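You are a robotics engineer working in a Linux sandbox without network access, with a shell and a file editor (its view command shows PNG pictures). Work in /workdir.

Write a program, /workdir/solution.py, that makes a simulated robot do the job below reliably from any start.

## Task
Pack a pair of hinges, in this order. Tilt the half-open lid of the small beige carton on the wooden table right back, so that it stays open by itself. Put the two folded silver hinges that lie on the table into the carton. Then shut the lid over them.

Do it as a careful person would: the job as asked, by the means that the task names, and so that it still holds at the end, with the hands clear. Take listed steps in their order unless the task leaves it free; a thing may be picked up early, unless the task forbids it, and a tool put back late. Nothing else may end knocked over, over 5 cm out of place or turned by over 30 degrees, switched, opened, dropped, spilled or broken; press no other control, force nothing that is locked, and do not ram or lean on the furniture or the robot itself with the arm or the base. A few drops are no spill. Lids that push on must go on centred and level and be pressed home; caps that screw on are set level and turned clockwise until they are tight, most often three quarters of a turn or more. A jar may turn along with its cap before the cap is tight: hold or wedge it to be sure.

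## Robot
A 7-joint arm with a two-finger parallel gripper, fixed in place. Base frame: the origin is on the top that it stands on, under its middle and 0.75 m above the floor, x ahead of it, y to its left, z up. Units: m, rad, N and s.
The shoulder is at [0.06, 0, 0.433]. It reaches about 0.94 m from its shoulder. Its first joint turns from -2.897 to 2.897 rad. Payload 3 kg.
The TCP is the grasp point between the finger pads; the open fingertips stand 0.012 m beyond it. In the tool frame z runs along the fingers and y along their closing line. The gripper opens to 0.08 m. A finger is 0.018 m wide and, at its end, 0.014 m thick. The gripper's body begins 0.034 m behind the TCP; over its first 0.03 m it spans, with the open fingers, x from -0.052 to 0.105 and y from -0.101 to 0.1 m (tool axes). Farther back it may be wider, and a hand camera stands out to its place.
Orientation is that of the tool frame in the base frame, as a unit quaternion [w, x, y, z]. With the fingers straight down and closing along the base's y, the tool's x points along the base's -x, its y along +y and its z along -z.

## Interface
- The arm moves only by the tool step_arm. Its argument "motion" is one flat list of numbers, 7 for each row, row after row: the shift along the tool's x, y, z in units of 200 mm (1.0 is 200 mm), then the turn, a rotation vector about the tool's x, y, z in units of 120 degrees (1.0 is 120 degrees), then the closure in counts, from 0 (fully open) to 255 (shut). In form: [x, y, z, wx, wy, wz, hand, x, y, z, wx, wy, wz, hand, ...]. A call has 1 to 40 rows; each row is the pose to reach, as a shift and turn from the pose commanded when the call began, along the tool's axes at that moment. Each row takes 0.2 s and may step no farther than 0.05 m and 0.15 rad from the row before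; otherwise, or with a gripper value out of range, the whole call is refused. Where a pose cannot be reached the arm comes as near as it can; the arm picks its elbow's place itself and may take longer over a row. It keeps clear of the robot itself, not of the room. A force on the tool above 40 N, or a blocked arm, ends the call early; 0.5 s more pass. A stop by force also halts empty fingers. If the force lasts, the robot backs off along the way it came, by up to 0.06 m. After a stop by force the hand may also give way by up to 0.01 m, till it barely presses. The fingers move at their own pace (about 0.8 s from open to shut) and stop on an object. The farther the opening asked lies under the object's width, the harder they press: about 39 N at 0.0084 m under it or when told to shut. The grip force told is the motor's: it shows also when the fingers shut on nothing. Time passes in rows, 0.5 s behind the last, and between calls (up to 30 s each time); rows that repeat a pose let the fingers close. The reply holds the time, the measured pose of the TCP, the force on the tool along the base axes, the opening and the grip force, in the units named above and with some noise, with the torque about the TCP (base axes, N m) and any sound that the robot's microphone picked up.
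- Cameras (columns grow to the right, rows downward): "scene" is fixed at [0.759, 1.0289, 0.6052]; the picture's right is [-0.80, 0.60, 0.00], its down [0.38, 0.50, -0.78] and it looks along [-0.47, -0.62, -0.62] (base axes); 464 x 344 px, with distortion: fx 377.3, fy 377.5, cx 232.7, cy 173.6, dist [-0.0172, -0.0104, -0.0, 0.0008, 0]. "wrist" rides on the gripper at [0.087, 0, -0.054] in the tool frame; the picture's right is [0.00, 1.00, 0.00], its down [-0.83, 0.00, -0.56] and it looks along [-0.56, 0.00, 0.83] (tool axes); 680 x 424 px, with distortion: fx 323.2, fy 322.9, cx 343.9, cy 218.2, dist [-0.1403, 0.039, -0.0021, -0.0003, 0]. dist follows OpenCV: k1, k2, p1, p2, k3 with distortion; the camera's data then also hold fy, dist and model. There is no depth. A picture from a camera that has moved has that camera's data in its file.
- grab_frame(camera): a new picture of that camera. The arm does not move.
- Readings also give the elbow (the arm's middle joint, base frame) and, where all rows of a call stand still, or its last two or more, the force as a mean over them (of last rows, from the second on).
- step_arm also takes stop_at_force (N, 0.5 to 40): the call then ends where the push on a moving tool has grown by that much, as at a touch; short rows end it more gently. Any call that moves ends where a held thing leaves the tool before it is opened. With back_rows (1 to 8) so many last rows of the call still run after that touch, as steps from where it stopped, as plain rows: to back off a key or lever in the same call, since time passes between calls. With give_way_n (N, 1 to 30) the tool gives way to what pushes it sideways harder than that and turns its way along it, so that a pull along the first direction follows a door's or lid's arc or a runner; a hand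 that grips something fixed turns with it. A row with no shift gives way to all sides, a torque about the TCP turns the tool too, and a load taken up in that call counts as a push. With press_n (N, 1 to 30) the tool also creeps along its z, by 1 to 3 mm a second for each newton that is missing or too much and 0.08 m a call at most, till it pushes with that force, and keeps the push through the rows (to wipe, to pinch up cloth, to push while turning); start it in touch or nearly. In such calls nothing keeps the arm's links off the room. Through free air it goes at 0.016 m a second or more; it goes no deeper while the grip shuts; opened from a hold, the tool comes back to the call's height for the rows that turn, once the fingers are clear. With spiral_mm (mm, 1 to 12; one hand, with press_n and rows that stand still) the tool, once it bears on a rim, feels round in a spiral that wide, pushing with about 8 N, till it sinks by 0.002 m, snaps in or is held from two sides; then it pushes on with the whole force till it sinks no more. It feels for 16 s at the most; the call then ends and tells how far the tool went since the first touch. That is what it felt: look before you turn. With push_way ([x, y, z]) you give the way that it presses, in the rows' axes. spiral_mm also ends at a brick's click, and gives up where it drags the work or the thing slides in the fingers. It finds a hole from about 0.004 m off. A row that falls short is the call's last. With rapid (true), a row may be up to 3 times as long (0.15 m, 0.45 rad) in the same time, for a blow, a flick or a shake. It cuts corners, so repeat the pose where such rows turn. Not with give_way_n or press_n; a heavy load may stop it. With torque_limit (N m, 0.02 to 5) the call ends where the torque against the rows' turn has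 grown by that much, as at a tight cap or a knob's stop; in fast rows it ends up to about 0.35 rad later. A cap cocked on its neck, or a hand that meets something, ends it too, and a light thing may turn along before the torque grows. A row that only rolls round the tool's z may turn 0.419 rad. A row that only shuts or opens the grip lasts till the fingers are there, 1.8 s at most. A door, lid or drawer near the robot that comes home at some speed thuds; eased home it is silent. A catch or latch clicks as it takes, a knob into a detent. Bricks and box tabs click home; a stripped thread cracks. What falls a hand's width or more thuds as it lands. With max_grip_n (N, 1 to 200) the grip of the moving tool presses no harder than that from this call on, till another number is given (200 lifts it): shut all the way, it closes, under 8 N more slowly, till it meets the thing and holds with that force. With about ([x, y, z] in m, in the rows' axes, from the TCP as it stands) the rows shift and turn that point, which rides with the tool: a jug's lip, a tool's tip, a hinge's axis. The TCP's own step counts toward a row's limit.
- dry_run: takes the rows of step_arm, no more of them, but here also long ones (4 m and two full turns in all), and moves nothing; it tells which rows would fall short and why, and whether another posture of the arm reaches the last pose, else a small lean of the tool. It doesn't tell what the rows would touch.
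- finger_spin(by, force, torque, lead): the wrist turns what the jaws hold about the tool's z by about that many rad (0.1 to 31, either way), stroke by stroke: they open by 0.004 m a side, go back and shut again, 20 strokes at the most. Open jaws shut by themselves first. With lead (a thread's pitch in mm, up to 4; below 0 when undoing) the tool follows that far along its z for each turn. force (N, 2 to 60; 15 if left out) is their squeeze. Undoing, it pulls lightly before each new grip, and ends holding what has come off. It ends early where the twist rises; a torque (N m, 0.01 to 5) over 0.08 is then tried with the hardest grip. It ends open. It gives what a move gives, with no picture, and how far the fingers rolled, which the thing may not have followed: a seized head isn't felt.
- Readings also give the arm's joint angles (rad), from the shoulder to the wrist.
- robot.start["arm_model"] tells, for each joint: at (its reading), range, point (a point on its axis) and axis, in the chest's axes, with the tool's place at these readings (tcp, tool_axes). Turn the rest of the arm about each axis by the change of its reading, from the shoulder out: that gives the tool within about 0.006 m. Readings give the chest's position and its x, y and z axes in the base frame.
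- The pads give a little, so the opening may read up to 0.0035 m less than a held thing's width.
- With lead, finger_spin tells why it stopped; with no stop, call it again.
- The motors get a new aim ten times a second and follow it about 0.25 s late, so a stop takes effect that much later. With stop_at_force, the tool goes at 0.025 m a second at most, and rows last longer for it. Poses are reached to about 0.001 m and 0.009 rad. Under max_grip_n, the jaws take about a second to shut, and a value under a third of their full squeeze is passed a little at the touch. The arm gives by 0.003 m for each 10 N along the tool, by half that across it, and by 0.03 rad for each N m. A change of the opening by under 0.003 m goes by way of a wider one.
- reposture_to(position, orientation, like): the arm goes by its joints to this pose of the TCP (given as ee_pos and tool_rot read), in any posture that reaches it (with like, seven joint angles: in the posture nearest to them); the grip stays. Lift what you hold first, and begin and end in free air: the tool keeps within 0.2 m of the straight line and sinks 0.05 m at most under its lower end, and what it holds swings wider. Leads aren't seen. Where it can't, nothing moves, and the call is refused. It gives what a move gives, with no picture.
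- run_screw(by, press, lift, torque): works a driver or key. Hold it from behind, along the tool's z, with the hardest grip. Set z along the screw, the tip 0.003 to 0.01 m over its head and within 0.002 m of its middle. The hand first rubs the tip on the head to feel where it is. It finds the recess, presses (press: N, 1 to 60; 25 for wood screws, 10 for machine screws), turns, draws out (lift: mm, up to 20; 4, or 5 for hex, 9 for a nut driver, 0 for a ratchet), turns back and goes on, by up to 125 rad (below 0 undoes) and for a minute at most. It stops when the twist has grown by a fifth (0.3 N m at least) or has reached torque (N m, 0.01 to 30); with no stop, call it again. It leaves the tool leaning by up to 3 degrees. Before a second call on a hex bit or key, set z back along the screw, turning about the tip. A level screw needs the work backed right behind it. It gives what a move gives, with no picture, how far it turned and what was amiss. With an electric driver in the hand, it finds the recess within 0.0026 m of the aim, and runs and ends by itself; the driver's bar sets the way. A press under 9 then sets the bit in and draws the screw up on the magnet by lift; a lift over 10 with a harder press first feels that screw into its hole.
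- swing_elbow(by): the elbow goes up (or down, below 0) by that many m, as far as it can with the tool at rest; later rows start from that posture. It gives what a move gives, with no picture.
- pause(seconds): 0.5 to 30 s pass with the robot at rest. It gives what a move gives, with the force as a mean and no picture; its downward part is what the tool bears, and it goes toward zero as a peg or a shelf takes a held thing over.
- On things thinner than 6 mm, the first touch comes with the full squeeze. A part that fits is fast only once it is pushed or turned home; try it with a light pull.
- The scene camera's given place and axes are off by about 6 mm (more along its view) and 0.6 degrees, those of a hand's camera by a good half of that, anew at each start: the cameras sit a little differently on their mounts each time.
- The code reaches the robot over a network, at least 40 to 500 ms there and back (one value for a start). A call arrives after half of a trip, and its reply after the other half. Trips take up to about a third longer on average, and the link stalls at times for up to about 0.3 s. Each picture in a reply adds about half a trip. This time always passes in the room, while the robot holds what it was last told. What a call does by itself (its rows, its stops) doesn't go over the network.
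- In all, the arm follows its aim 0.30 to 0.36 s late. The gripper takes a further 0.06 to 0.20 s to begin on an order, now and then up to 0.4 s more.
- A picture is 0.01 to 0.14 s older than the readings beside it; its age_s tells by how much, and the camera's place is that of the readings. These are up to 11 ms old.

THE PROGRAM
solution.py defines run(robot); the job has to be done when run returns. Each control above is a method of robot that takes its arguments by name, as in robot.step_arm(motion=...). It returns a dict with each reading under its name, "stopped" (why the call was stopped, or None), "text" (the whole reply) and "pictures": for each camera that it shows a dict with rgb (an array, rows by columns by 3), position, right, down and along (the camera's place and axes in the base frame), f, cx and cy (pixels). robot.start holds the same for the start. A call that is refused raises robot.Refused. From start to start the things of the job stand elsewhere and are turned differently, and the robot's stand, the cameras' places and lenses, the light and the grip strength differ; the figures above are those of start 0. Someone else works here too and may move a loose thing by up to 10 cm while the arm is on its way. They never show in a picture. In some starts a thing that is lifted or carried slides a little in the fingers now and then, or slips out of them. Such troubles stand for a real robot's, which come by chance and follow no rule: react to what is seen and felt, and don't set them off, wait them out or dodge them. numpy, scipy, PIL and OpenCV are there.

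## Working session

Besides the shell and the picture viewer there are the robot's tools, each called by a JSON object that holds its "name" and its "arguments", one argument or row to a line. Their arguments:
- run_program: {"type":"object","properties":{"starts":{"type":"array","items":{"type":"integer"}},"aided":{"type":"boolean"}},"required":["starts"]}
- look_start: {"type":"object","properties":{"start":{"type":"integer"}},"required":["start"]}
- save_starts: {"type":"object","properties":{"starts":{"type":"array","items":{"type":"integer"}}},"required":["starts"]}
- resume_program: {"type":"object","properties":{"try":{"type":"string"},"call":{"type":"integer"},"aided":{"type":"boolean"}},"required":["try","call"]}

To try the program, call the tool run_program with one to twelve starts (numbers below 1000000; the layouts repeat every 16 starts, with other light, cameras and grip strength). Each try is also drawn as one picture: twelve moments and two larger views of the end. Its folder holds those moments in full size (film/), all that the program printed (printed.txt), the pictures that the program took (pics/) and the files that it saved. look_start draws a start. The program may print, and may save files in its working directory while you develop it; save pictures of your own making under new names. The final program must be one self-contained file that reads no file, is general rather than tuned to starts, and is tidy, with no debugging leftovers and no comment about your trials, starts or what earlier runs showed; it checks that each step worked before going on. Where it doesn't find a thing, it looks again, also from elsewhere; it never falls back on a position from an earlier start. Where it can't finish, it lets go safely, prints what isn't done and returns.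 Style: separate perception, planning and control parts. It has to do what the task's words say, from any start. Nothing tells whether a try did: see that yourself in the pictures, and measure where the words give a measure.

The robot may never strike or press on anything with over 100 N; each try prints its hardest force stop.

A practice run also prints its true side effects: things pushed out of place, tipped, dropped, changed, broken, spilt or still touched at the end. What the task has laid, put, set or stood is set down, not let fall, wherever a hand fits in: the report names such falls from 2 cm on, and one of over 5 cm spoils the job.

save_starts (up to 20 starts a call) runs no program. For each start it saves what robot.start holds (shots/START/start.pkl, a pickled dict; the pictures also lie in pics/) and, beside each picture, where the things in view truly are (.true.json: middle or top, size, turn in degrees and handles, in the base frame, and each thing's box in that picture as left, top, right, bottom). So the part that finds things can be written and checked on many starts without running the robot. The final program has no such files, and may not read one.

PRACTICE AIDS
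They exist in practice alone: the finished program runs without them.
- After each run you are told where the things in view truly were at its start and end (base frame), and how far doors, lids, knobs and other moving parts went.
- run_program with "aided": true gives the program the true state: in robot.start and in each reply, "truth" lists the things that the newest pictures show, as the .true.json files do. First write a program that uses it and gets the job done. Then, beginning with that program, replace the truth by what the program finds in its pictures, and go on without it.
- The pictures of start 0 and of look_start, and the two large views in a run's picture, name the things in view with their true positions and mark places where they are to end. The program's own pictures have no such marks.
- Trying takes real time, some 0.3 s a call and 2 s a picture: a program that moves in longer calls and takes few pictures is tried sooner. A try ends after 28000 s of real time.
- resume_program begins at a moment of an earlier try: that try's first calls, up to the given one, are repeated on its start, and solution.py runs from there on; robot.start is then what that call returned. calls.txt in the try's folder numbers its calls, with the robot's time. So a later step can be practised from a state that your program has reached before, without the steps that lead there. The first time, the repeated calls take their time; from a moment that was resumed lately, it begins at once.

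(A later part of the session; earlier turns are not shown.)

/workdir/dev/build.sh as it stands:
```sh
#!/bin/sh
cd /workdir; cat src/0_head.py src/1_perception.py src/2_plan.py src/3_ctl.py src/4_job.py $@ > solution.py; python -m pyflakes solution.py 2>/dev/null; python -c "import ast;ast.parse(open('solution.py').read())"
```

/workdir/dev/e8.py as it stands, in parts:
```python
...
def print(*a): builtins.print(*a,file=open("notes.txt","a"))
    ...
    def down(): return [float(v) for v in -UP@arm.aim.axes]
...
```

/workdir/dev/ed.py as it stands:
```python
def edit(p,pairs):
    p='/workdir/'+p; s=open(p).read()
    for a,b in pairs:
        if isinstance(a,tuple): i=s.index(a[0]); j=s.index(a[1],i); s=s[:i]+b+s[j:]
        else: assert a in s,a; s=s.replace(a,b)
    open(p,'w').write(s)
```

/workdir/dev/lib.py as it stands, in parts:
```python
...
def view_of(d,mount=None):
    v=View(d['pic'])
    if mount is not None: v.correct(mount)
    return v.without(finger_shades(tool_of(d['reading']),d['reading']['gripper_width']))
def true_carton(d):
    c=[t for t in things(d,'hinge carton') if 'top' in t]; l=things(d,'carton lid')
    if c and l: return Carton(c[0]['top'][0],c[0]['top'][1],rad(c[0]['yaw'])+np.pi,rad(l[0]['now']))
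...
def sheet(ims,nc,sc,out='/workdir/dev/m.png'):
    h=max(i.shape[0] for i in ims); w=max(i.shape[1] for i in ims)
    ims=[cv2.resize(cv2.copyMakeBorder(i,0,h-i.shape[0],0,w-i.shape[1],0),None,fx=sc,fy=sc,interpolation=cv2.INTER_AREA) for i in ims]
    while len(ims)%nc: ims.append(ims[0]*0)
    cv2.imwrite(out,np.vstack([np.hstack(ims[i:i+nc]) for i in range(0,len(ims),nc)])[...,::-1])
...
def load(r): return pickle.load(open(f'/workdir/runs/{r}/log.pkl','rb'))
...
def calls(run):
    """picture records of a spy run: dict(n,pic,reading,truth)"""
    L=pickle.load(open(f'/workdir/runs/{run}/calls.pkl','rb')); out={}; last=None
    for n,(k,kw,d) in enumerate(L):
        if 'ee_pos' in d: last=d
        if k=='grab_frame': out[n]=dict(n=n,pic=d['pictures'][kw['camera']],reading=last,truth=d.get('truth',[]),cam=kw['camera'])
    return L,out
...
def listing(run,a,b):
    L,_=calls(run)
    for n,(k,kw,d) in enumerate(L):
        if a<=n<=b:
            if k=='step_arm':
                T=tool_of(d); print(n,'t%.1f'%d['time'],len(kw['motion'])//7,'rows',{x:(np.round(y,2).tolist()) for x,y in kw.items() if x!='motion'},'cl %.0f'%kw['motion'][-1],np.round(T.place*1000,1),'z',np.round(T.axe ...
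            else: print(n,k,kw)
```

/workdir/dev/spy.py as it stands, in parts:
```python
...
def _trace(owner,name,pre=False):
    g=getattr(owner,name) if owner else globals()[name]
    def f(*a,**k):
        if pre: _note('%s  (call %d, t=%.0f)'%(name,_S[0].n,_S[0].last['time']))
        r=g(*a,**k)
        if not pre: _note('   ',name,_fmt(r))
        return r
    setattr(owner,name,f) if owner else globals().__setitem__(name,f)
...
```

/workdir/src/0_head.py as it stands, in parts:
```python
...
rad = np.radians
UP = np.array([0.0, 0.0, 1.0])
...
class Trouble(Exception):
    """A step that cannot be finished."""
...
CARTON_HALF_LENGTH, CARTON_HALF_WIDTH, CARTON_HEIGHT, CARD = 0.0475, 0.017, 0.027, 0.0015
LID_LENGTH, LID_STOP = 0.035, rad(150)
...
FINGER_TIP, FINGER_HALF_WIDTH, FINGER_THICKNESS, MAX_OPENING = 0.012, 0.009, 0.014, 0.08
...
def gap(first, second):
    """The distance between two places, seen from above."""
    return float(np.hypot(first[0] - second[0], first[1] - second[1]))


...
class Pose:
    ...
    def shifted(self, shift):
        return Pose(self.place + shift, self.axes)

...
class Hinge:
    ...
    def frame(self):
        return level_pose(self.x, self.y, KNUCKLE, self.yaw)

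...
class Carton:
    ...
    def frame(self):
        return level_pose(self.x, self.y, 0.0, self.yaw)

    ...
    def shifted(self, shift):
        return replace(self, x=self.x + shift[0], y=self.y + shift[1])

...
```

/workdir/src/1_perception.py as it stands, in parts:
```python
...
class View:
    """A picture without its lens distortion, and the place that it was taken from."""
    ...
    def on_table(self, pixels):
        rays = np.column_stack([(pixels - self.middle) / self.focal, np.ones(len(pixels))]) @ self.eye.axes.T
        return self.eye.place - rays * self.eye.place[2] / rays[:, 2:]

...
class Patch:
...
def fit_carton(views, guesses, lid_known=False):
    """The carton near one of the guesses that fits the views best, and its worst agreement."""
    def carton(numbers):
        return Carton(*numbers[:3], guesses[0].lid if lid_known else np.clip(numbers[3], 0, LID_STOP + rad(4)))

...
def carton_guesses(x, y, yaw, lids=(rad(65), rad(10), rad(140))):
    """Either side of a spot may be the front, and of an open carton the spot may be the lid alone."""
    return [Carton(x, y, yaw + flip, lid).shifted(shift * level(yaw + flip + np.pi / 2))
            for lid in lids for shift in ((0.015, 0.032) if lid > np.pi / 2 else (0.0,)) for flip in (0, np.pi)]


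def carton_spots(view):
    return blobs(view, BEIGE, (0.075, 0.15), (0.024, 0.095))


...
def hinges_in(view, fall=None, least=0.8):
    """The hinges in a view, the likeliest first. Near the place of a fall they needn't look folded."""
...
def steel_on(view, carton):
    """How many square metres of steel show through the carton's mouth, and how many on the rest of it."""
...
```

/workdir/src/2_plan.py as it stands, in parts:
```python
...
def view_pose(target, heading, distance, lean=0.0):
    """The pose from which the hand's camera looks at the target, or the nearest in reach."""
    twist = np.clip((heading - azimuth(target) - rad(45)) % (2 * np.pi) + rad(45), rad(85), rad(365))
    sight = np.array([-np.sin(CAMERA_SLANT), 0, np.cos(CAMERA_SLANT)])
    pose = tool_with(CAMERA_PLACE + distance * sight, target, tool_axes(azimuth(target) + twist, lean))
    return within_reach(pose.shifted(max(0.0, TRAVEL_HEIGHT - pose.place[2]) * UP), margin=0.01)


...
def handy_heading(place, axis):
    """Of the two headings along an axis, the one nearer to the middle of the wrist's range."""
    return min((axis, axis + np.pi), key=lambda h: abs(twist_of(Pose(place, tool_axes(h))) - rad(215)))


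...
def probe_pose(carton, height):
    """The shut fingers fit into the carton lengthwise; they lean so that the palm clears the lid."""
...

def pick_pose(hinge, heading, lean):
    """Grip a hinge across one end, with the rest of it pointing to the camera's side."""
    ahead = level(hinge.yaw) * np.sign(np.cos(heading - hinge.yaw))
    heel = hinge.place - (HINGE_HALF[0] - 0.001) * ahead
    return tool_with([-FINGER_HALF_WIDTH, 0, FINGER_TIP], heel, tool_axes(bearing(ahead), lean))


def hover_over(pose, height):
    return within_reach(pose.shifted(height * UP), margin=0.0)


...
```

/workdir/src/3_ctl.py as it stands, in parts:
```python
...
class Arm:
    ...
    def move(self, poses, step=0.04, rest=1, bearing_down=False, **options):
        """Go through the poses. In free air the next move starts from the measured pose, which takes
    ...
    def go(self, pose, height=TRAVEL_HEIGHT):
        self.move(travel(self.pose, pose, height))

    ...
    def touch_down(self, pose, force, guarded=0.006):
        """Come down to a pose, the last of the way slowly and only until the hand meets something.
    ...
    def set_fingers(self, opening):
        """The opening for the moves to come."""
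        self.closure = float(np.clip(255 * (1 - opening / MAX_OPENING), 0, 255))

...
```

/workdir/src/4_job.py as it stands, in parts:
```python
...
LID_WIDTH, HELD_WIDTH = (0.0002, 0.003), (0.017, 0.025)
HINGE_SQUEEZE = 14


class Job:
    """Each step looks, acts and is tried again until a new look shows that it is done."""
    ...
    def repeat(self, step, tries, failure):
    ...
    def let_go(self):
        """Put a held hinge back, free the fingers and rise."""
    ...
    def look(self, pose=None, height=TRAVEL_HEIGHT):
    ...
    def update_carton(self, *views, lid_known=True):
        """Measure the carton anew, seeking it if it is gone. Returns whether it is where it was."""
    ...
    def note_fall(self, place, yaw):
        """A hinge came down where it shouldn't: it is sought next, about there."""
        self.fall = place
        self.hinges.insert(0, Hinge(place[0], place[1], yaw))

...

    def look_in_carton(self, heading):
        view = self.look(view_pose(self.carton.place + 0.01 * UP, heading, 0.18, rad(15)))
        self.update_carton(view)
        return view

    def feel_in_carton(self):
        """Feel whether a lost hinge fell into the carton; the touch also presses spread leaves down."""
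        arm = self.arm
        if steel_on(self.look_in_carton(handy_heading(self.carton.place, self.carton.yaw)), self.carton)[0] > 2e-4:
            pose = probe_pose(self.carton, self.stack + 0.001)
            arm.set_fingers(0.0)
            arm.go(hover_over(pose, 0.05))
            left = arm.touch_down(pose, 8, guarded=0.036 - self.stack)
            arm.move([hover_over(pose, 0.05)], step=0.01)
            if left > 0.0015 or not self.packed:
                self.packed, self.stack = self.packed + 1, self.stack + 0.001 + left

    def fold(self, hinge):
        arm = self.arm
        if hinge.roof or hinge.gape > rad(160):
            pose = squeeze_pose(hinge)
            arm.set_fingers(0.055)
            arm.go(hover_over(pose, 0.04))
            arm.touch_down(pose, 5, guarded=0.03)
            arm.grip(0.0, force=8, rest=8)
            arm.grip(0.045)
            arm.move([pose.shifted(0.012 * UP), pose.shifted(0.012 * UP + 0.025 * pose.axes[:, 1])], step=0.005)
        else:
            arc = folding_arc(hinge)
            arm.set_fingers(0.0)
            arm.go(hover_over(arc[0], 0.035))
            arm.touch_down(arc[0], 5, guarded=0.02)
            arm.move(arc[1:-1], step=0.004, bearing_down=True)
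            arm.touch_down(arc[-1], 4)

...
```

```bash
cd /workdir && cp -r src dev/src_026 && cat > dev/e11.py <<'E'
exec(open('dev/ed.py').read())
edit('src/2_plan.py',[('''def pick_pose(hinge, heading, lean):''','''def rim_sweeps(carton):
    """The shut fingertips pass just over each end wall and the front wall, from outside to inside."""
    pose, (along, front, _) = probe_pose(carton, CARTON_HEIGHT + 0.001), carton.frame.axes.T
    end, side = CARTON_HALF_LENGTH + FINGER_THICKNESS, CARTON_HALF_WIDTH + FINGER_HALF_WIDTH
    return [(pose.shifted((wall + 0.035) * way), pose.shifted((wall - 0.005) * way))
            for way, wall in ((front, side), (along, end), (-along, end))]


def pick_pose(hinge, heading, lean):''')])
edit('src/4_job.py',[(('''    def look_in_carton(self, heading):''','''    def fold(self, hinge):'''),'''    def look_in_carton(self, heading=None):
        heading = handy_heading(self.carton.place, self.carton.yaw) if heading is None else heading
        view = self.look(view_pose(self.carton.place + 0.01 * UP, heading, 0.18, rad(15)))
        self.update_carton(view)
        return view

    def feel_in_carton(self):
        """Feel whether a lost hinge fell into the carton, and push it in if it is propped on the rim."""
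        if steel_on(self.look_in_carton(), self.carton)[0] < 2e-4:
            return
        for _ in range(2):
            if (height := self.fill_height()) < PROPPED:
                break
            for outside, inside in rim_sweeps(self.carton):
                self.arm.go(hover_over(outside, 0.03), 0.07)
                with suppress(Interrupted):
                    self.arm.move([outside, inside], step=0.005, stop_at_force=3)
            self.look_in_carton()
        else:
            if (height := self.fill_height()) > CARTON_HEIGHT:
                raise Trouble("a hinge is stuck on the carton's rim")
        if height > self.stack + 0.0025 or not self.packed:
            self.packed, self.stack = self.packed + 1, height

    def fill_height(self):
        """How high the carton is filled; the touch also presses spread leaves down."""
        pose = probe_pose(self.carton, self.stack + 0.001)
        self.arm.set_fingers(0.0)
        self.arm.go(hover_over(pose, 0.05))
        left = self.arm.touch_down(pose, 8, guarded=0.042 - self.stack)
        self.arm.move([hover_over(pose, 0.05)], step=0.01)
        return self.stack + 0.001 + left

'''),
('''        self.look_in_carton(handy_heading(self.carton.place, self.carton.yaw))
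        start, end''','''        self.look_in_carton()
        start, end'''),
('HINGE_SQUEEZE = 14\n','HINGE_SQUEEZE, PROPPED = 14, 0.019\n')])
E
cat dev/ed.py; python dev/e11.py; grep -n "def fold" -B3 src/4_job.py
cat > dev/resume_rim.py <<'E'


def _run(robot):
    job=Job(robot); job.arm.set_fingers(0.036)
    job.repeat(job.find_carton,4,'')
    job.carton=replace(job.carton,lid=LID_STOP)
    job.packed=1; job.stack=0.0067; job.hinges=[]; job.note_fall(job.carton.place, job.carton.yaw)
    try:
        job.repeat(job.pack_hinge,16,'pack'); print(job.packed,job.stack); job.repeat(job.shut_lid,2,'shut')
    except Trouble as e: print(e)
    job.let_go()
_trace(Job,'fill_height')
E
dev/build.sh dev/spy.py dev/resume_rim.py; for r in 020_start1:112 020_start11:93 020_start4:108; do sed -n "$((${r#*:}-6)),$((${r#*:}+1))p" runs/${r%:*}/calls.txt | cut -c1-150; echo; done
```

```text
def edit(p,pairs):
    p='/workdir/'+p; s=open(p).read()
    for a,b in pairs:
        if isinstance(a,tuple): i=s.index(a[0]); j=s.index(a[1],i); s=s[:i]+b+s[j:]
        else: assert a in s,a; s=s.replace(a,b)
    open(p,'w').write(s)
292-        self.arm.move([hover_over(pose, 0.05)], step=0.01)
293-        return self.stack + 0.001 + left
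294-
295:    def fold(self, hinge):
106 258.5 s step_arm
107 260.6 s step_arm
108 260.9 s grab_frame
109 263.6 s step_arm
110 264.0 s grab_frame
111 269.2 s step_arm
112 270.8 s step_arm
113 272.2 s step_arm

87 174.2 s step_arm
88 175.6 s step_arm
89 181.5 s step_arm
90 183.3 s step_arm
91 183.4 s grab_frame
92 185.7 s step_arm
93 185.8 s grab_frame
94 190.6 s step_arm

102 226.7 s step_arm
103 228.2 s step_arm
104 234.2 s step_arm
105 236.0 s step_arm
106 236.2 s grab_frame
107 238.9 s step_arm
108 239.1 s grab_frame
109 244.1 s step_arm
```

{"name": "resume_program", "arguments": {
  "try": "020_start11",
  "call": 92,
  "aided": true
}}

```text
start 11: the program ran to its end; ended at 364 s after 76 calls; force stops 1, the hardest at 40 N; side effects: none; picture: runs/027_start11/film.png
truly, at the start (base frame, m): carton lid middle [0.431, 0.347, 0.045], turned to 65.0 degrees (shut 0.0, open 150.0); butt hinge middle [0.657, 0.472, 0.003], turned -47.0 degrees; hinge carton top [0.424, 0.354, 0.001], turned -135.0 degrees; butt hinge middle [0.371, 0.418, 0.003], turned 177.0 degrees; hinge carton middle [0.424, 0.354, 0.014], turned -135.0 degrees; hinge leaf middle [0.373, 0.417, 0.005], turned to 180.0 degrees (shut 180.0, open 0.0); twin electrodes middle [0.561, 0.005, 0.135], slid to -0.0 (shut 0.0, open 0.031); hinge leaf middle [0.656, 0.473, 0.005], turned to 180.0 degrees (shut 180.0, open 0.0); welding shuttle middle [0.507, 0.002, 0.028], slid to 0.0 (shut 0.0, open 0.105)
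truly, at the end (base frame, m): carton lid middle [0.411, 0.366, 0.027], turned to -0.0 degrees (shut 0.0, open 150.0); hinge carton top [0.412, 0.365, 0.001], turned -136.0 degrees; hinge carton middle [0.412, 0.365, 0.014], turned -136.0 degrees; twin electrodes middle [0.561, 0.005, 0.135], slid to -0.0 (shut 0.0, open 0.031); welding shuttle middle [0.507, 0.002, 0.028], slid to 0.0 (shut 0.0, open 0.105)
truly, parts that move: carton lid turns from 0 (shut) to 150 (open) degrees: 65 at the start, -0 to 150 on the way, -0 at the end; hinge leaf turns from 180 (shut) to 0 (open) degrees: 180 at the start, 180 to 180 on the way, 180 at the end; twin electrodes slides from 0 (shut) to 31 (open) mm: -0 at the start, -0 to -0 on the way, -0 at the end; hinge leaf turns from 180 (shut) to 0 (open) degrees: 180 at the start, 180 to 180 on the way, 180 at the end; welding shuttle slides from 0 (shut) to 105 (open) mm: 0 at the start, 0 to 0 on the way, 0 at the end; hinge leaf turns from 180 (shut) to 0 (open) degrees: 180 at the start, 180 to 180 on the way, 180 at the end; hinge leaf turns from 180 (shut) to 0 (open) degrees: 180 at the start, 180 to 180 on the way, 180 at the end; hinge leaf turns from 180 (shut) to 0 (open) degrees: 180 at the start, 180 to 180 on the way, 180 at the end
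2 0.0119
```

{"name": "resume_program", "arguments": {
  "try": "020_start4",
  "call": 107,
  "aided": true
}}

```text
start 4: the program ran to its end; ended at 362 s after 52 calls; force stops 0; side effects: none; picture: runs/028_start4/film.png
truly, at the start (base frame, m): carton lid middle [0.431, 0.347, 0.045], turned to 65.0 degrees (shut 0.0, open 150.0); butt hinge middle [0.506, 0.396, 0.003], turned -115.0 degrees; hinge carton top [0.424, 0.354, 0.001], turned -135.0 degrees; butt hinge middle [0.28, 0.111, 0.003], turned 45.0 degrees; twin electrodes middle [0.561, 0.005, 0.135], slid to -0.0 (shut 0.0, open 0.031); welding shuttle middle [0.507, 0.002, 0.028], slid to 0.0 (shut 0.0, open 0.105); bench welder main switch middle [0.479, -0.149, 0.106], turned to 0.0 degrees (shut 0.0, open 90.0); bench welder heat dial middle [0.43, -0.197, 0.106], turned to 0.0 degrees (shut -50.0, open 50.0); bench welder weld button middle [0.474, -0.247, 0.211], slid to -0.0 (shut 0.0, open 0.005); hinge leaf middle [0.279, 0.11, 0.005], turned to 180.0 degrees (shut 180.0, open 0.0); steel flap blank middle [0.318, -0.141, 0.001], turned -114.0 degrees; hinge carton middle [0.424, 0.354, 0.014], turned -135.0 degrees; hinge leaf middle [0.507, 0.397, 0.005], turned to 180.0 degrees (shut 180.0, open 0.0)
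truly, at the end (base frame, m): carton lid middle [0.418, 0.361, 0.027], turned to -0.0 degrees (shut 0.0, open 150.0); hinge carton top [0.42, 0.36, 0.001], turned -136.0 degrees; hinge carton middle [0.42, 0.36, 0.014], turned -136.0 degrees; twin electrodes middle [0.561, 0.005, 0.135], slid to -0.0 (shut 0.0, open 0.031); welding shuttle middle [0.507, 0.002, 0.028], slid to 0.0 (shut 0.0, open 0.105)
truly, parts that move: carton lid turns from 0 (shut) to 150 (open) degrees: 65 at the start, -0 to 150 on the way, -0 at the end; twin electrodes slides from 0 (shut) to 31 (open) mm: -0 at the start, -0 to -0 on the way, -0 at the end; welding shuttle slides from 0 (shut) to 105 (open) mm: 0 at the start, 0 to 0 on the way, 0 at the end; bench welder main switch turns from 0 (shut) to 90 (open) degrees: 0 at the start, 0 to 0 on the way, 0 at the end; bench welder heat dial turns from -50 (shut) to 50 (open) degrees: 0 at the start, 0 to 0 on the way, 0 at the end; bench welder weld button slides from 0 (shut) to 5 (open) mm: -0 at the start, -0 to -0 on the way, -0 at the end; hinge leaf turns from 180 (shut) to 0 (open) degrees: 180 at the start, 179.7 to 180 on the way, 179.7 at the end; hinge leaf turns from 180 (shut) to 0 (open) degrees: 180 at the start, 180 to 180 on the way, 180 at the end
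2 0.0119
```

{"name": "resume_program", "arguments": {
  "try": "020_start1",
  "call": 109,
  "aided": true
}}

```text
start 1: the program ran to its end; ended at 401 s after 58 calls; force stops 0; side effects: none; picture: runs/029_start1/film.png
truly, at the start (base frame, m): carton lid middle [0.395, 0.312, 0.045], turned to 65.0 degrees (shut 0.0, open 150.0); butt hinge middle [0.561, 0.489, 0.003], turned 66.0 degrees; hinge carton top [0.389, 0.318, 0.001], turned -135.0 degrees; butt hinge middle [0.27, 0.301, 0.003], turned 125.0 degrees; hinge carton middle [0.389, 0.318, 0.014], turned -135.0 degrees; twin electrodes middle [0.525, -0.03, 0.135], slid to -0.0 (shut 0.0, open 0.031); hinge leaf middle [0.271, 0.299, 0.005], turned to 180.0 degrees (shut 180.0, open 0.0); hinge leaf middle [0.56, 0.487, 0.005], turned to 180.0 degrees (shut 180.0, open 0.0); welding shuttle middle [0.472, -0.033, 0.028], slid to 0.0 (shut 0.0, open 0.105)
truly, at the end (base frame, m): carton lid middle [0.382, 0.325, 0.027], turned to -0.0 degrees (shut 0.0, open 150.0); hinge carton top [0.383, 0.323, 0.001], turned -136.0 degrees; hinge carton middle [0.383, 0.323, 0.014], turned -136.0 degrees; twin electrodes middle [0.525, -0.03, 0.135], slid to -0.0 (shut 0.0, open 0.031); welding shuttle middle [0.472, -0.033, 0.028], slid to 0.0 (shut 0.0, open 0.105)
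truly, parts that move: carton lid turns from 0 (shut) to 150 (open) degrees: 65 at the start, -0 to 150 on the way, -0 at the end; twin electrodes slides from 0 (shut) to 31 (open) mm: -0 at the start, -0 to -0 on the way, -0 at the end; hinge leaf turns from 180 (shut) to 0 (open) degrees: 180 at the start, 180 to 180 on the way, 180 at the end; hinge leaf turns from 180 (shut) to 0 (open) degrees: 180 at the start, 180 to 180 on the way, 180 at the end; welding shuttle slides from 0 (shut) to 105 (open) mm: 0 at the start, 0 to 0 on the way, 0 at the end; hinge leaf turns from 180 (shut) to 0 (open) degrees: 180 at the start, 180 to 180 on the way, 180 at the end; hinge leaf turns from 180 (shut) to 0 (open) degrees: 179.8 at the start, 179.8 to 179.8 on the way, 179.8 at the end; hinge leaf turns from 180 (shut) to 0 (open) degrees: 180 at the start, 180 to 180 on the way, 180 at the end
2 0.0119
```

```bash
cd /workdir && for r in 027_start11 028_start4 029_start1; do echo == $r; grep -v "carton_in\|_on_table\|mount" runs/$r/notes.txt | cut -c1-200; done
```

```text
== 027_start11
find_carton  (call 0, t=183)
      truth 3 [([0.413, 0.364], 45.0)] [150.0] [([0.657, 0.472, 0.003], 43.0, 0), ([0.412, 0.37, 0.004], 46.0, 0)] 
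      truth 5 [([0.413, 0.364], 45.0)] [150.0] [([0.657, 0.472, 0.003], 43.0, 0), ([0.412, 0.37, 0.004], 46.0, 0)] 
      truth 7 [([0.413, 0.364], 45.0)] [150.0] [([0.657, 0.472, 0.003], 43.0, 0), ([0.412, 0.37, 0.004], 46.0, 0)] 
      ! call 8 stopped in row 6: the force on the tool passed its limit at 40 N (the  [0.2, 0.0, 0.2]
      truth 10 [([0.413, 0.364], 45.0)] [150.0] [([0.657, 0.472, 0.003], 43.0, 0), ([0.412, 0.37, 0.004], 46.0, 0)] 
      truth 12 [([0.413, 0.364], 45.0)] [150.0] [([0.657, 0.472, 0.003], 43.0, 0), ([0.412, 0.37, 0.004], 46.0, 0)] 
      truth 14 [([0.413, 0.364], 45.0)] [150.0] [([0.657, 0.472, 0.003], 43.0, 0), ([0.412, 0.37, 0.004], 46.0, 0)] 
      truth 16 [([0.413, 0.364], 45.0)] [150.0] [([0.657, 0.472, 0.003], 43.0, 0), ([0.412, 0.37, 0.004], 46.0, 0)] 
      truth 18 [([0.413, 0.364], 45.0)] [150.0] [([0.657, 0.472, 0.003], 43.0, 0), ([0.412, 0.37, 0.004], 46.0, 0)] [99.2]
      truth 20 [([0.413, 0.364], 45.0)] [150.0] [([0.657, 0.472, 0.003], 43.0, 0), ([0.412, 0.37, 0.004], 46.0, 0)] 
      truth 22 [([0.413, 0.364], 45.0)] [150.0] [([0.657, 0.472, 0.003], 43.0, 0), ([0.412, 0.37, 0.004], 46.0, 0)] [99.2]
      truth 24 [([0.413, 0.364], 45.0)] [150.0] [([0.657, 0.472, 0.003], 43.0, 0), ([0.412, 0.37, 0.004], 46.0, 0)] [99.2]
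      truth 26 [([0.413, 0.364], 45.0)] [150.0] [([0.657, 0.472, 0.003], 43.0, 0), ([0.412, 0.37, 0.004], 46.0, 0)] [99.2]
sight_hinge  (call 26, t=240)
      truth 28 [([0.413, 0.364], 45.0)] [150.0] [([0.657, 0.472, 0.003], 43.0, 0), ([0.412, 0.37, 0.004], 46.0, 0)] [99.2]
feel_in_carton  (call 28, t=251)
      truth 30 [([0.413, 0.364], 45.0)] [150.0] [([0.657, 0.472, 0.003], 43.0, 0), ([0.412, 0.37, 0.004], 46.0, 0)] [99.2]
    steel_on [0.00131 0]
    touch_down -0.00128
    fill_height 0.00642
find_hinges  (call 34, t=266)
      truth 36 [([0.413, 0.364], 45.0)] [150.0] [([0.657, 0.472, 0.003], 43.0, 0), ([0.412, 0.37, 0.004], 46.0, 0)] 
      ! call 37 reposture_to [1.97, 0.131, -0.709, 1.93, -0.613, 1.518, -0.955] []
      truth 39 [([0.413, 0.364], 45.0)] [150.0] [([0.657, 0.472, 0.003], 43.0, 0), ([0.412, 0.37, 0.004], 46.0, 0)] 
sight_hinge  (call 39, t=278)
      truth 41 [([0.413, 0.364], 45.0)] [150.0] [([0.657, 0.472, 0.003], 43.0, 0), ([0.412, 0.37, 0.004], 46.0, 0)] [99.2]
pick  (call 41, t=286)
      truth 44 [([0.413, 0.364], 45.0)] [150.0] [([0.657, 0.472, 0.003], 43.0, 0), ([0.412, 0.37, 0.004], 46.0, 0)] [99.2]
    touch_down 0.00186
    skim_table True
      truth 52 [([0.413, 0.364], 45.0)] [150.0] [([0.657, 0.472, 0.003], 43.0, 0), ([0.412, 0.37, 0.004], 46.0, 0)] [99.2]
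lay_in  (call 52, t=305)
      truth 54 [([0.413, 0.364], 45.0)] [150.0] [([0.374, 0.402, 0.016], 46.0, 5), ([0.412, 0.37, 0.004], 46.0, 0)] [99.2]
    follow [P(0.0280,0.0004,0.0127 p5) 0.966]
    touch_down 4.3e-06
      truth 57 [([0.413, 0.364], 45.0)] [150.0] [([0.417, 0.368, 0.027], 46.0, 30), ([0.412, 0.37, 0.004], 46.0, 0)] [99.2]
    follow [P(0.0284,-0.0000,0.0132 p5) 0.582]
release  (call 57, t=317)
      truth 61 [([0.413, 0.364], 45.0)] [150.0] [([0.416, 0.364, 0.006], 43.0, 14), ([0.412, 0.37, 0.004], 46.0, 0)] [99.5]
    steel_on [0.00162 0]
shut_lid  (call 61, t=325)
      truth 63 [([0.413, 0.364], 45.0)] [150.0] [([0.416, 0.364, 0.006], 43.0, 14), ([0.412, 0.37, 0.004], 46.0, 0)] [99.5]
      truth 65 [([0.413, 0.364], 45.0)] [150.0] [([0.416, 0.364, 0.006], 43.0, 14), ([0.412, 0.37, 0.004], 46.0, 0)] [99.5]
      truth 67 [([0.413, 0.364], 45.0)] [150.0] [([0.416, 0.364, 0.006], 43.0, 14), ([0.412, 0.37, 0.004], 46.0, 0)] [99.5]
      ! call 71 stopped in row 3: the force on the tool changed by as much as was aske [0.7, -0.1, 0.9]
    touch_down 0.00265
shut_lid  (call 71, t=352)
      truth 73 [([0.412, 0.365], 44.0)] [-0.0] [([0.415, 0.365, 0.005], 44.0, 0), ([0.411, 0.371, 0.004], 45.0, 0)] [99.5]
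      truth 75 [([0.412, 0.365], 44.0)] [-0.0] [([0.415, 0.365, 0.005], 44.0, 0), ([0.411, 0.371, 0.004], 45.0, 0)] [99.5]
let_go  (call 75, t=359)
== 028_start4
find_carton  (call 0, t=236)
      truth 3 [([0.423, 0.358], 44.0)] [150.0] [([0.419, 0.36, 0.004], 43.0, 0), ([0.348, 0.225, 0.003], 142.0, 180)] 
      truth 5 [([0.423, 0.358], 44.0)] [150.0] [([0.419, 0.36, 0.004], 43.0, 0), ([0.348, 0.225, 0.003], 142.0, 180)] 
      truth 7 [([0.423, 0.358], 44.0)] [150.0] [([0.419, 0.36, 0.004], 43.0, 0), ([0.348, 0.225, 0.003], 142.0, 180)] 
      truth 9 [([0.423, 0.358], 44.0)] [150.0] [([0.419, 0.36, 0.004], 43.0, 0), ([0.348, 0.225, 0.003], 142.0, 180)] 
      truth 11 [([0.423, 0.358], 44.0)] [150.0] [([0.419, 0.36, 0.004], 43.0, 0), ([0.348, 0.225, 0.003], 142.0, 180)] 
sight_hinge  (call 11, t=261)
      truth 13 [([0.423, 0.358], 44.0)] [150.0] [([0.419, 0.36, 0.004], 43.0, 0), ([0.348, 0.225, 0.003], 142.0, 180)] 
      truth 15 [([0.423, 0.358], 44.0)] [150.0] [([0.348, 0.225, 0.003], 142.0, 180)] 
      truth 17 [([0.423, 0.358], 44.0)] [150.0] [([0.419, 0.36, 0.004], 43.0, 0), ([0.348, 0.225, 0.003], 142.0, 180)] 
      truth 19 [([0.423, 0.358], 44.0)] [150.0] [([0.419, 0.36, 0.004], 43.0, 0), ([0.348, 0.225, 0.003], 142.0, 180)] 
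    inspect H(0.3490,0.2260,142.6)
pick  (call 19, t=283)
      truth 21 [([0.423, 0.358], 44.0)] [150.0] [([0.419, 0.36, 0.004], 43.0, 0), ([0.348, 0.225, 0.003], 142.0, 180)] 
    touch_down -0.000139
    skim_table True
      truth 28 [([0.423, 0.358], 44.0)] [150.0] [([0.349, 0.226, 0.003], 143.0, 180)] 
lay_in  (call 28, t=298)
      truth 30 [([0.423, 0.358], 44.0)] [150.0] [([0.419, 0.36, 0.004], 43.0, 0), ([0.384, 0.395, 0.018], 46.0, 175)] 
    follow [P(0.0270,-0.0015,0.0132 p5) 0.876]
    touch_down 0.000651
      truth 33 [([0.423, 0.358], 44.0)] [150.0] [([0.429, 0.362, 0.03], 45.0, 150)] 
    follow [P(0.0269,-0.0013,0.0126 p5) 0.546]
release  (call 33, t=312)
      truth 37 [([0.423, 0.357], 44.0)] [150.0] [([0.419, 0.36, 0.004], 43.0, 0), ([0.432, 0.359, 0.009], 44.0, 168)] 
    steel_on [0.00202 0]
shut_lid  (call 37, t=319)
      truth 39 [([0.423, 0.357], 44.0)] [150.0] [([0.419, 0.36, 0.004], 43.0, 0), ([0.432, 0.359, 0.009], 44.0, 168)] 
      truth 41 [([0.423, 0.357], 44.0)] [150.0] [([0.419, 0.36, 0.004], 43.0, 0), ([0.432, 0.359, 0.009], 44.0, 168)] 
      truth 43 [([0.423, 0.357], 44.0)] [150.0] [([0.432, 0.359, 0.009], 44.0, 168)] 
      ! call 47 stopped in row 3: the force on the tool changed by as much as was aske [-0.6, 0.0, 0.9]
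    touch_down 0.00245
shut_lid  (call 47, t=349)
      truth 49 [([0.42, 0.36], 44.0)] [-0.0] [([0.429, 0.361, 0.009], 45.0, 168)] 
      truth 51 [([0.42, 0.36], 44.0)] [-0.0] [([0.429, 0.361, 0.009], 45.0, 168)] 
let_go  (call 51, t=356)
== 029_start1
find_carton  (call 0, t=257)
      truth 3 [([0.384, 0.322], 45.0)] [150.0] [([0.445, 0.389, 0.003], 171.0, 0), ([0.385, 0.32, 0.004], 42.0, 0)] 
      truth 5 [([0.384, 0.322], 45.0)] [150.0] [([0.445, 0.389, 0.003], 171.0, 0), ([0.385, 0.32, 0.004], 42.0, 0)] 
      truth 7 [([0.384, 0.322], 45.0)] [150.0] [([0.445, 0.389, 0.003], 171.0, 0), ([0.385, 0.32, 0.004], 42.0, 0)] 
      truth 9 [([0.384, 0.322], 45.0)] [150.0] [([0.445, 0.389, 0.003], 171.0, 0), ([0.385, 0.32, 0.004], 42.0, 0)] 
      truth 11 [([0.384, 0.322], 45.0)] [150.0] [([0.445, 0.389, 0.003], 171.0, 0), ([0.385, 0.32, 0.004], 42.0, 0)] 
sight_hinge  (call 11, t=284)
      truth 13 [([0.384, 0.322], 45.0)] [150.0] [([0.445, 0.389, 0.003], 171.0, 0), ([0.385, 0.32, 0.004], 42.0, 0)] 
      truth 15 [([0.384, 0.322], 45.0)] [150.0] [([0.445, 0.389, 0.003], 171.0, 0), ([0.385, 0.32, 0.004], 42.0, 0)] 
      truth 17 [([0.384, 0.322], 45.0)] [150.0] [([0.445, 0.389, 0.003], 171.0, 0), ([0.385, 0.32, 0.004], 42.0, 0)] 
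      truth 19 [([0.384, 0.322], 45.0)] [150.0] [([0.445, 0.389, 0.003], 171.0, 0), ([0.385, 0.32, 0.004], 42.0, 0)] 
    inspect H(0.4452,0.3869,171.4)
pick  (call 19, t=311)
      truth 21 [([0.384, 0.322], 45.0)] [150.0] [([0.445, 0.389, 0.003], 171.0, 0), ([0.385, 0.32, 0.004], 42.0, 0)] 
    touch_down 0.000721
    skim_table True
      truth 33 [([0.384, 0.322], 45.0)] [150.0] [([0.445, 0.387, 0.003], 171.0, 0), ([0.385, 0.32, 0.004], 42.0, 0)] 
lay_in  (call 33, t=336)
      truth 35 [([0.384, 0.322], 45.0)] [150.0] [([0.342, 0.362, 0.026], 47.0, 32), ([0.385, 0.32, 0.004], 42.0, 0)] [173.7]
    follow [P(0.0246,-0.0012,0.0299 p28) 0.801]
    touch_down 0.000249
      truth 38 [([0.384, 0.322], 45.0)] [150.0] [([0.381, 0.322, 0.023], 44.0, 23), ([0.385, 0.32, 0.004], 42.0, 0)] [172.8]
    follow [P(0.0253,-0.0013,0.0295 p29) 0.913]
release  (call 38, t=350)
      truth 42 [([0.384, 0.322], 45.0)] [150.0] [([0.38, 0.326, 0.009], 45.0, 0), ([0.385, 0.32, 0.004], 42.0, 0)] 
    steel_on [0.002 0]
shut_lid  (call 42, t=358)
      truth 44 [([0.384, 0.322], 45.0)] [150.0] [([0.38, 0.326, 0.009], 45.0, 0)] 
      truth 46 [([0.384, 0.322], 45.0)] [150.0] [([0.38, 0.326, 0.009], 45.0, 0), ([0.385, 0.32, 0.004], 42.0, 0)] 
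      truth 48 [([0.384, 0.322], 45.0)] [150.0] [([0.38, 0.326, 0.009], 45.0, 0)] 
    touch_down 0.00235
shut_lid  (call 53, t=389)
      truth 55 [([0.383, 0.323], 44.0)] [-0.0] [([0.379, 0.327, 0.009], 45.0, 0)] 
      truth 57 [([0.383, 0.323], 44.0)] [-0.0] [([0.379, 0.327, 0.009], 45.0, 0)] 
let_go  (call 57, t=397)
```

```bash
cd /workdir && cat > dev/t40.py <<'E'
exec(open('/workdir/dev/lib.py').read())
listing('027_start11',0,14)
L,P=calls('027_start11')
for n in (0,2,4,6,8,9): print(n,L[n][2].get('joint angles'),L[n][2].get('elbow'))
print(L[8][2]['text'])
E
python dev/t40.py
```

```text
0 start {}
1 grab_frame {'camera': 'scene'}
2 t189.7 25 rows {} cl 140 [683.4 348.2 461.4] z [-0.44  0.55 -0.71] F [0.2, -0.7, -0.7] w 0.0359 0.0 
3 grab_frame {'camera': 'wrist'}
4 t192.4 9 rows {} cl 140 [573.  551.8 460. ] z [-0.16  0.2  -0.97] F [0.0, -0.4, -0.7] w 0.0359 0.0 
5 grab_frame {'camera': 'wrist'}
6 t199.7 27 rows {} cl 140 [ 667.4 -392.4  463. ] z [ 0.3   0.64 -0.71] F [-0.6, -0.1, -0.1] w 0.0359 0.0 
7 grab_frame {'camera': 'wrist'}
8 t201.5 8 rows {} cl 140 [ 722.2 -310.1  460.5] z [ 0.21  0.46 -0.86] F [0.2, 0.0, 0.2] w 0.0359 0.2 stopped in row 6: the force on the tool 
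9 t206.1 19 rows {} cl 140 [ 105.1 -434.9  461.9] z [ 0.65  0.27 -0.71] F [0.3, 0.6, -0.6] w 0.0359 0.1 
10 grab_frame {'camera': 'wrist'}
11 t208.8 9 rows {} cl 140 [ 322.5 -343.4  463.5] z [ 0.24  0.1  -0.97] F [-0.4, 0.2, -0.1] w 0.0359 0.0 
12 grab_frame {'camera': 'wrist'}
13 t215.0 21 rows {} cl 140 [667.5 273.5 460.2] z [-0.41  0.58 -0.71] F [-0.7, 1.0, 0.1] w 0.0359 0.0 
14 grab_frame {'camera': 'wrist'}
0 [0.321, 0.648, 0.44, 2.091, -0.398, 0.763, 0.271] [0.2851, 0.113, 0.6398]
2 [0.094, 0.763, 0.38, 1.009, 0.489, 1.63, 1.276] [0.3302, 0.0553, 0.6065]
4 [0.576, 0.728, 0.316, 0.976, 0.054, 1.426, 1.703] [0.2717, 0.1708, 0.6202]
6 [-0.653, 0.792, -0.243, 0.916, 0.894, 1.766, 1.189] [0.2709, -0.1895, 0.5982]
8 [-0.394, 0.679, -0.3, 1.07, 0.705, 1.548, 1.304] [0.2889, -0.122, 0.6307]
9 [-0.801, -0.213, -0.894, 2.197, 0.511, 1.489, 0.944] [0.0012, -0.0322, 0.7518]
time: 201.5
ee_pos: [0.7222, -0.3101, 0.4605]
tool_rot: [-0.141, 0.815, 0.517, 0.221]
contact_force: [0.2, 0.0, 0.2]
torque: [0.02, -0.01, 0.01]
gripper_width: 0.0359
gripper_force: 0.2
joint angles: [-0.394, 0.679, -0.3, 1.07, 0.705, 1.548, 1.304]
elbow: [0.2889, -0.122, 0.6307]
joints allow a turn about the tool's z of: [0.698, -5.061]
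chest position: [0.0, -0.0001, 0.4329]
chest axes: [[1.0, 0.0001, 0.0], [-0.0001, 1.0, 0.0], [0.0, 0.0, 1.0]]
stops so far: 1, the hardest at 40 N
stopped in row 6: the force on the tool passed its limit at 40 N (the readings are from after the stop); the commanded pose is now the measured one
```

View /workdir/runs/027_start11/film.png

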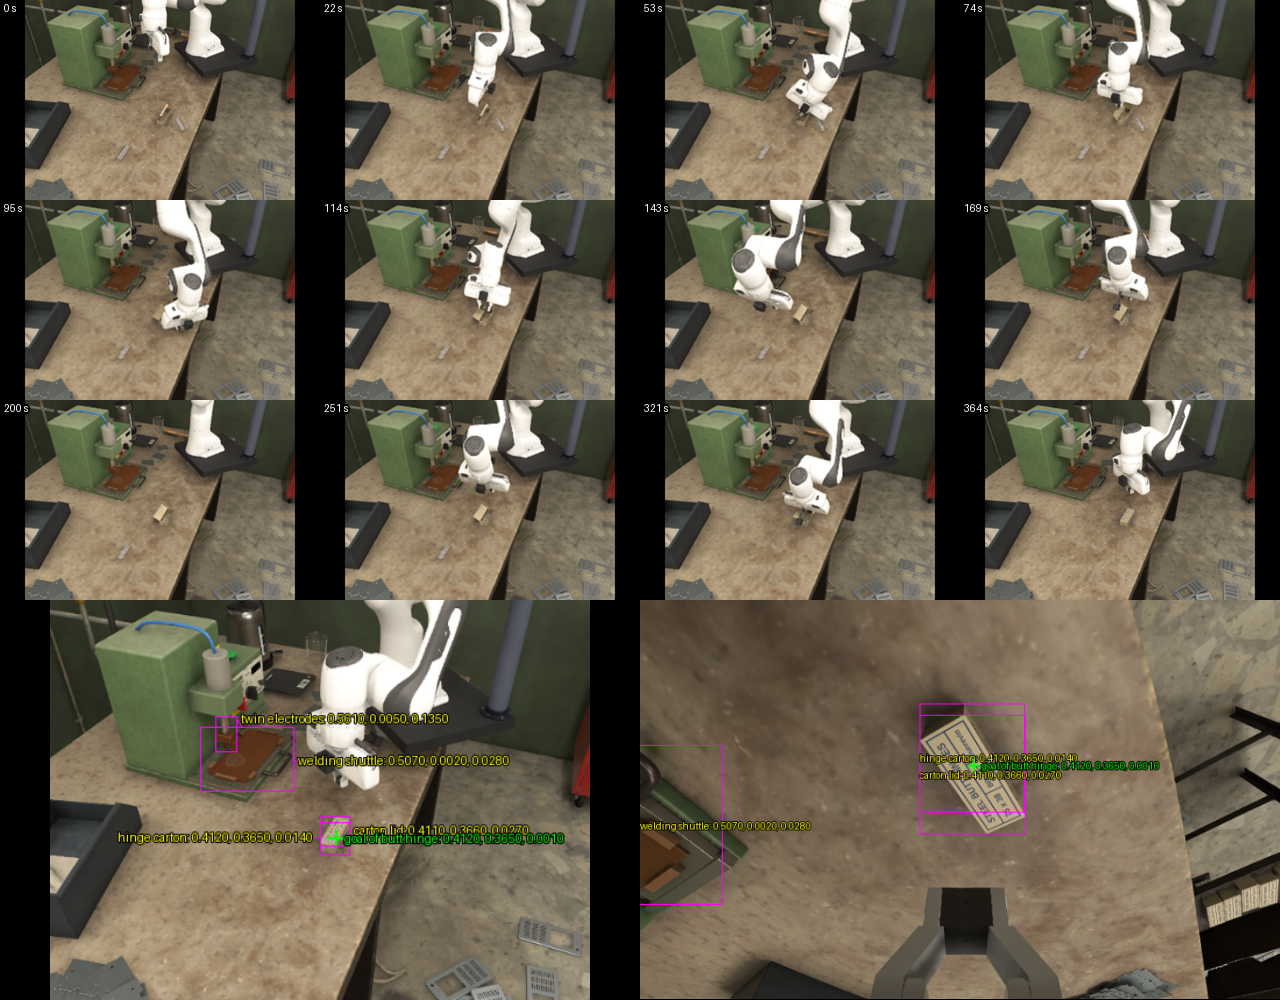

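```bash
cd /workdir && cat > dev/t40.py <<'E'
exec(open('/workdir/dev/lib.py').read())
L,P=calls('027_start11')
ims=[P[n]['pic']['rgb'] for n in (1,3,5,7,10,12)]
sheet(ims,2,1)
sc=View(P[1]['pic'])
print([h for h in hinges_in(sc,least=0.78)], carton_spots(sc), sc.on_table(sc.middle[None]))
vs=[view_of(P[n]) for n in (3,5)]
print([carton_spots(v) for v in vs])
for s in carton_spots(vs[1])[:3]: print(fit_carton(vs,carton_guesses(*s)))
print(true_carton(P[5]))
E
python dev/t40.py
```

```text
[Hinge(x=np.float64(0.6580585021110074), y=np.float64(0.47693526968609207), yaw=np.float64(0.7709618736269372), gape=0.0, roof=False)] [(np.float64(0.21911204406677548), np.float64(-0.38636634531903713), np.float64(0.9272951812814235)), (np.float64(-0.3280279705816621), np.float64(0.30161374196123636), np.float64(0.6055447083932278)), (np.float64(0.8985520465081815), np.float64(-0.3934463166325136), np.float64(1.5707963267948966)), (np.float64(-0.33029500701965037), np.float64(-0.11943453684735739), np.float64(0.8621700402475441))] [[0.39 0.23 0.  ]]
[[], [(np.float64(0.38427519833169904), np.float64(-0.030551339719268378), np.float64(0.9119903273918744)), (np.float64(0.42852873837076155), np.float64(0.3466909545922551), np.float64(0.8166380416694865))]]
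(Carton(x=np.float64(0.3825686234337487), y=np.float64(-0.029906531720260865), yaw=np.float64(4.209930572142406), lid=np.float64(0.0)), np.float64(0.29910714285714285))
(Carton(x=np.float64(0.41884396776787763), y=np.float64(0.3682953504892415), yaw=np.float64(0.7772620638711076), lid=np.float64(2.66547839263953)), np.float64(0.8520675596971462))
Carton(x=0.413, y=0.364, yaw=np.float64(0.7853981633974483), lid=np.float64(2.6179938779914944))
```

View /workdir/dev/m.png

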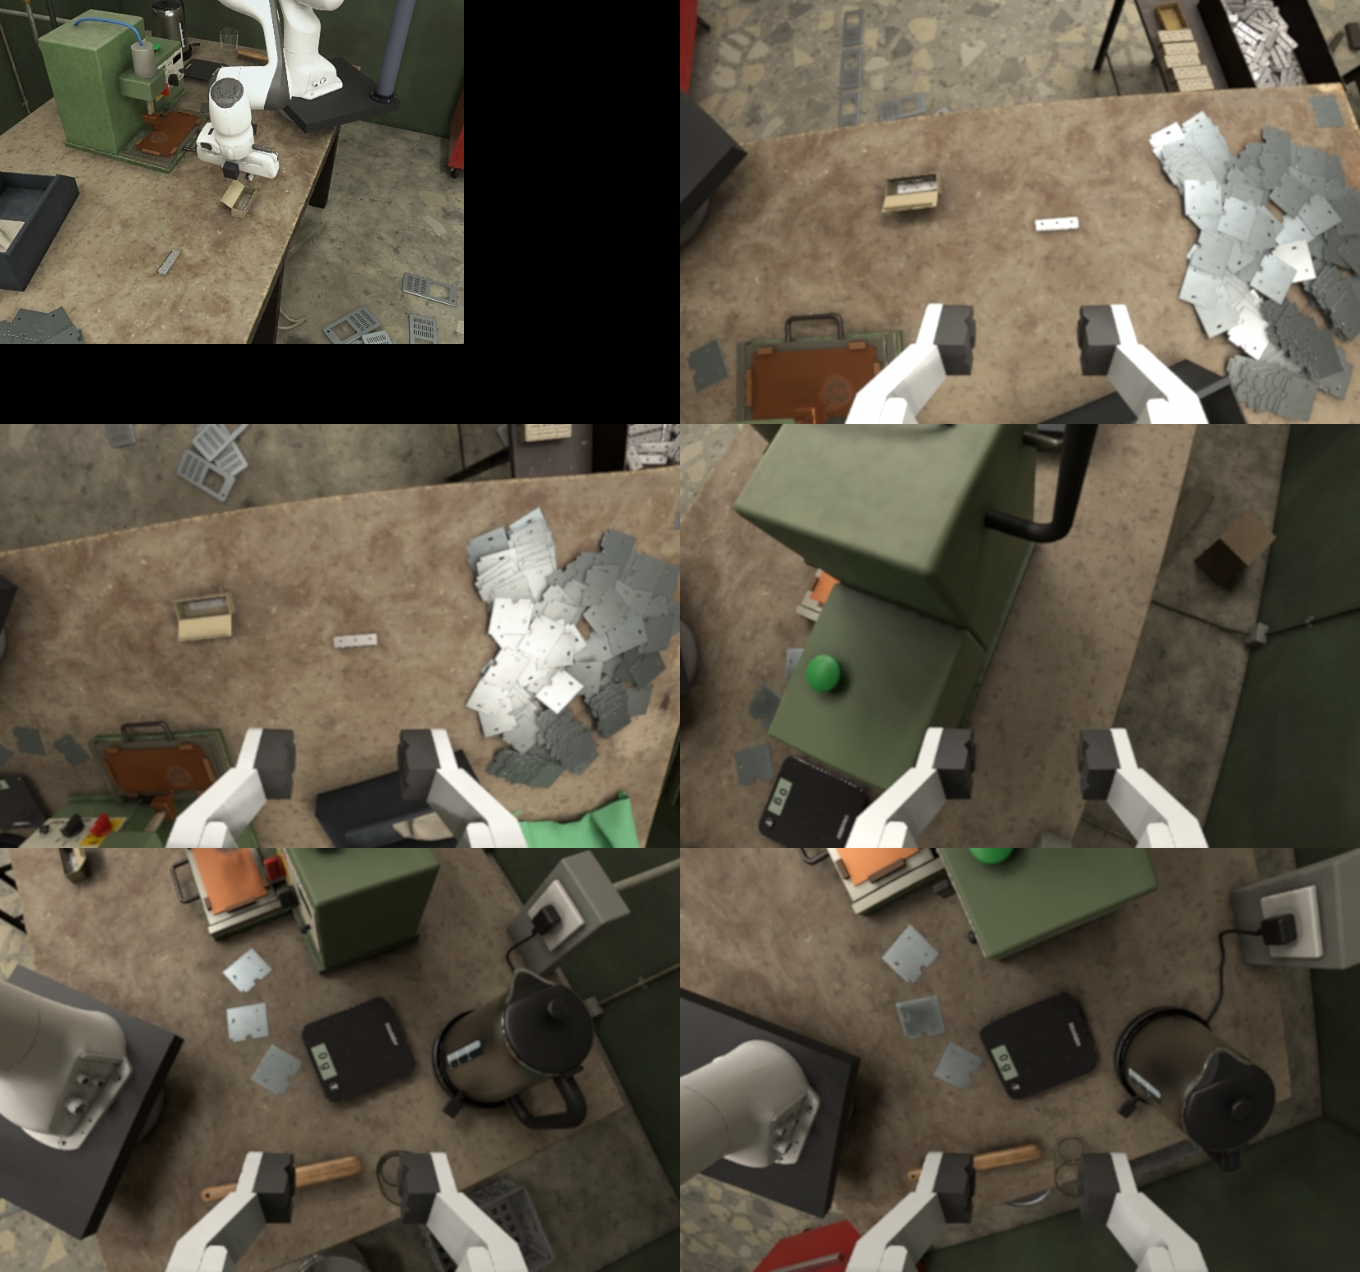

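```bash
cd /workdir && ls shots | head -30 | tr '\n' ' '; cat > dev/t41.py <<'E'
exec(open('/workdir/dev/lib.py').read())
import json
for s in range(16):
    d=pickle.load(open(f'shots/{s}/start.pkl','rb')); sc=View(d['pictures']['scene']); mid=sc.on_table(sc.middle[None])[0]
    T=json.load(open(glob.glob(f'shots/{s}/pics/*scene*.true.json')[0])); T=T['things'] if isinstance(T,dict) and 'things' in T else T
    pos=lambda t: np.array(t.get('centre',t.get('top',t.get('middle'))))
    el=[pos(t) for t in T if t['name']=='twin electrodes']; sh=[pos(t) for t in T if t['name']=='welding shuttle']
    print(s,mid.round(2),[(t['name'][:4],round(gap(pos(t),mid),2)) for t in T if t['name'] in('butt hinge','hinge carton') and 'centre' in t],'el',el and el[0][:2],el and round(gap(el[0],mid),2),'spots',[round(gap(x,mid),2) for x in carton_spots(sc)],'hinges',[round(gap(h.place,mid),2) for h in hinges_in(sc,least=0.78)[:2]])
E
python dev/t41.py
```

```text
0 1 10 11 12 13 14 15 2 3 4 5 6 7 8 9 0 [0.3  0.43 0.  ] [('butt', 0.36), ('butt', 0.08)] el [] [] spots [0.14, 0.47, 0.4, 0.92] hinges [0.36, 0.07]
1 [0.38 0.18 0.  ] [('butt', 0.36), ('butt', 0.17), ('hing', 0.14)] el [ 0.53 -0.03] 0.25 spots [0.63, 0.67, 0.62] hinges [0.36, 0.17]
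2 [ 0.22  0.41 -0.  ] [('butt', 0.36), ('butt', 0.14), ('hing', 0.27)] el [] [] spots [0.26] hinges [0.35, 0.14]
3 [0.26 0.59 0.  ] [('butt', 0.36), ('butt', 0.17), ('hing', 0.29)] el [] [] spots [0.44, 0.26, 0.42, 0.35, 0.83] hinges [0.16, 0.35]
4 [0.55 0.2  0.  ] [('butt', 0.2), ('butt', 0.29), ('hing', 0.2)] el [0.56 0.01] 0.2 spots [0.55, 0.72, 0.19, 0.51] hinges [0.3, 0.2]
5 [0.39 0.15 0.  ] [('butt', 0.35), ('butt', 0.18)] el [0.56 0.01] 0.22 spots [0.17, 0.76, 0.61, 0.57] hinges [0.34, 0.17]
6 [0.3 0.4 0. ] [('butt', 0.36), ('butt', 0.14), ('hing', 0.12)] el [] [] spots [0.12] hinges [0.36, 0.48]
7 [0.21 0.16 0.  ] [('butt', 0.28), ('butt', 0.12), ('hing', 0.29)] el [] [] spots [0.28, 0.53, 0.83, 0.69, 0.21] hinges [0.28, 0.12]
8 [0.46 0.26 0.  ] [('butt', 0.41), ('butt', 0.17), ('hing', 0.13)] el [] [] spots [0.63, 0.88, 0.12, 0.53, 0.71] hinges [0.41, 0.16]
9 [0.49 0.19 0.  ] [('butt', 0.42), ('butt', 0.29), ('hing', 0.32)] el [0.7  0.15] 0.22 spots [0.31, 0.75, 0.43, 0.58, 0.69, 0.51, 0.43, 0.51, 0.81, 0.77] hinges [0.28, 0.41]
10 [0.15 0.18 0.  ] [('butt', 0.29), ('butt', 0.16), ('hing', 0.28)] el [] [] spots [0.27, 0.59] hinges [0.16, 0.29]
11 [0.39 0.23 0.  ] [('butt', 0.36), ('butt', 0.19), ('hing', 0.13)] el [0.56 0.01] 0.28 spots [0.21, 0.27, 0.11, 0.81, 0.56, 0.8] hinges [0.19, 0.36]
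12 [ 0.42 -0.31  0.  ] [('butt', 0.36), ('butt', 0.34), ('hing', 0.29)] el [ 0.4  -0.39] 0.09 spots [0.28, 0.52, 0.58, 0.28, 0.68, 0.43] hinges [0.34, 0.38]
13 [0.4  0.18 0.  ] [('butt', 0.38), ('butt', 0.23)] el [0.56 0.01] 0.24 spots [0.58, 0.16, 0.68, 0.87] hinges [0.23, 0.38]
14 [0.61 0.23 0.  ] [('butt', 0.3), ('butt', 0.28), ('hing', 0.24)] el [ 0.53 -0.03] 0.28 spots [] hinges [0.3, 0.27]
15 [0.47 0.01 0.  ] [('butt', 0.34), ('butt', 0.2), ('hing', 0.1)] el [] [] spots [0.74, 0.08, 0.43] hinges [0.34, 0.2]
```

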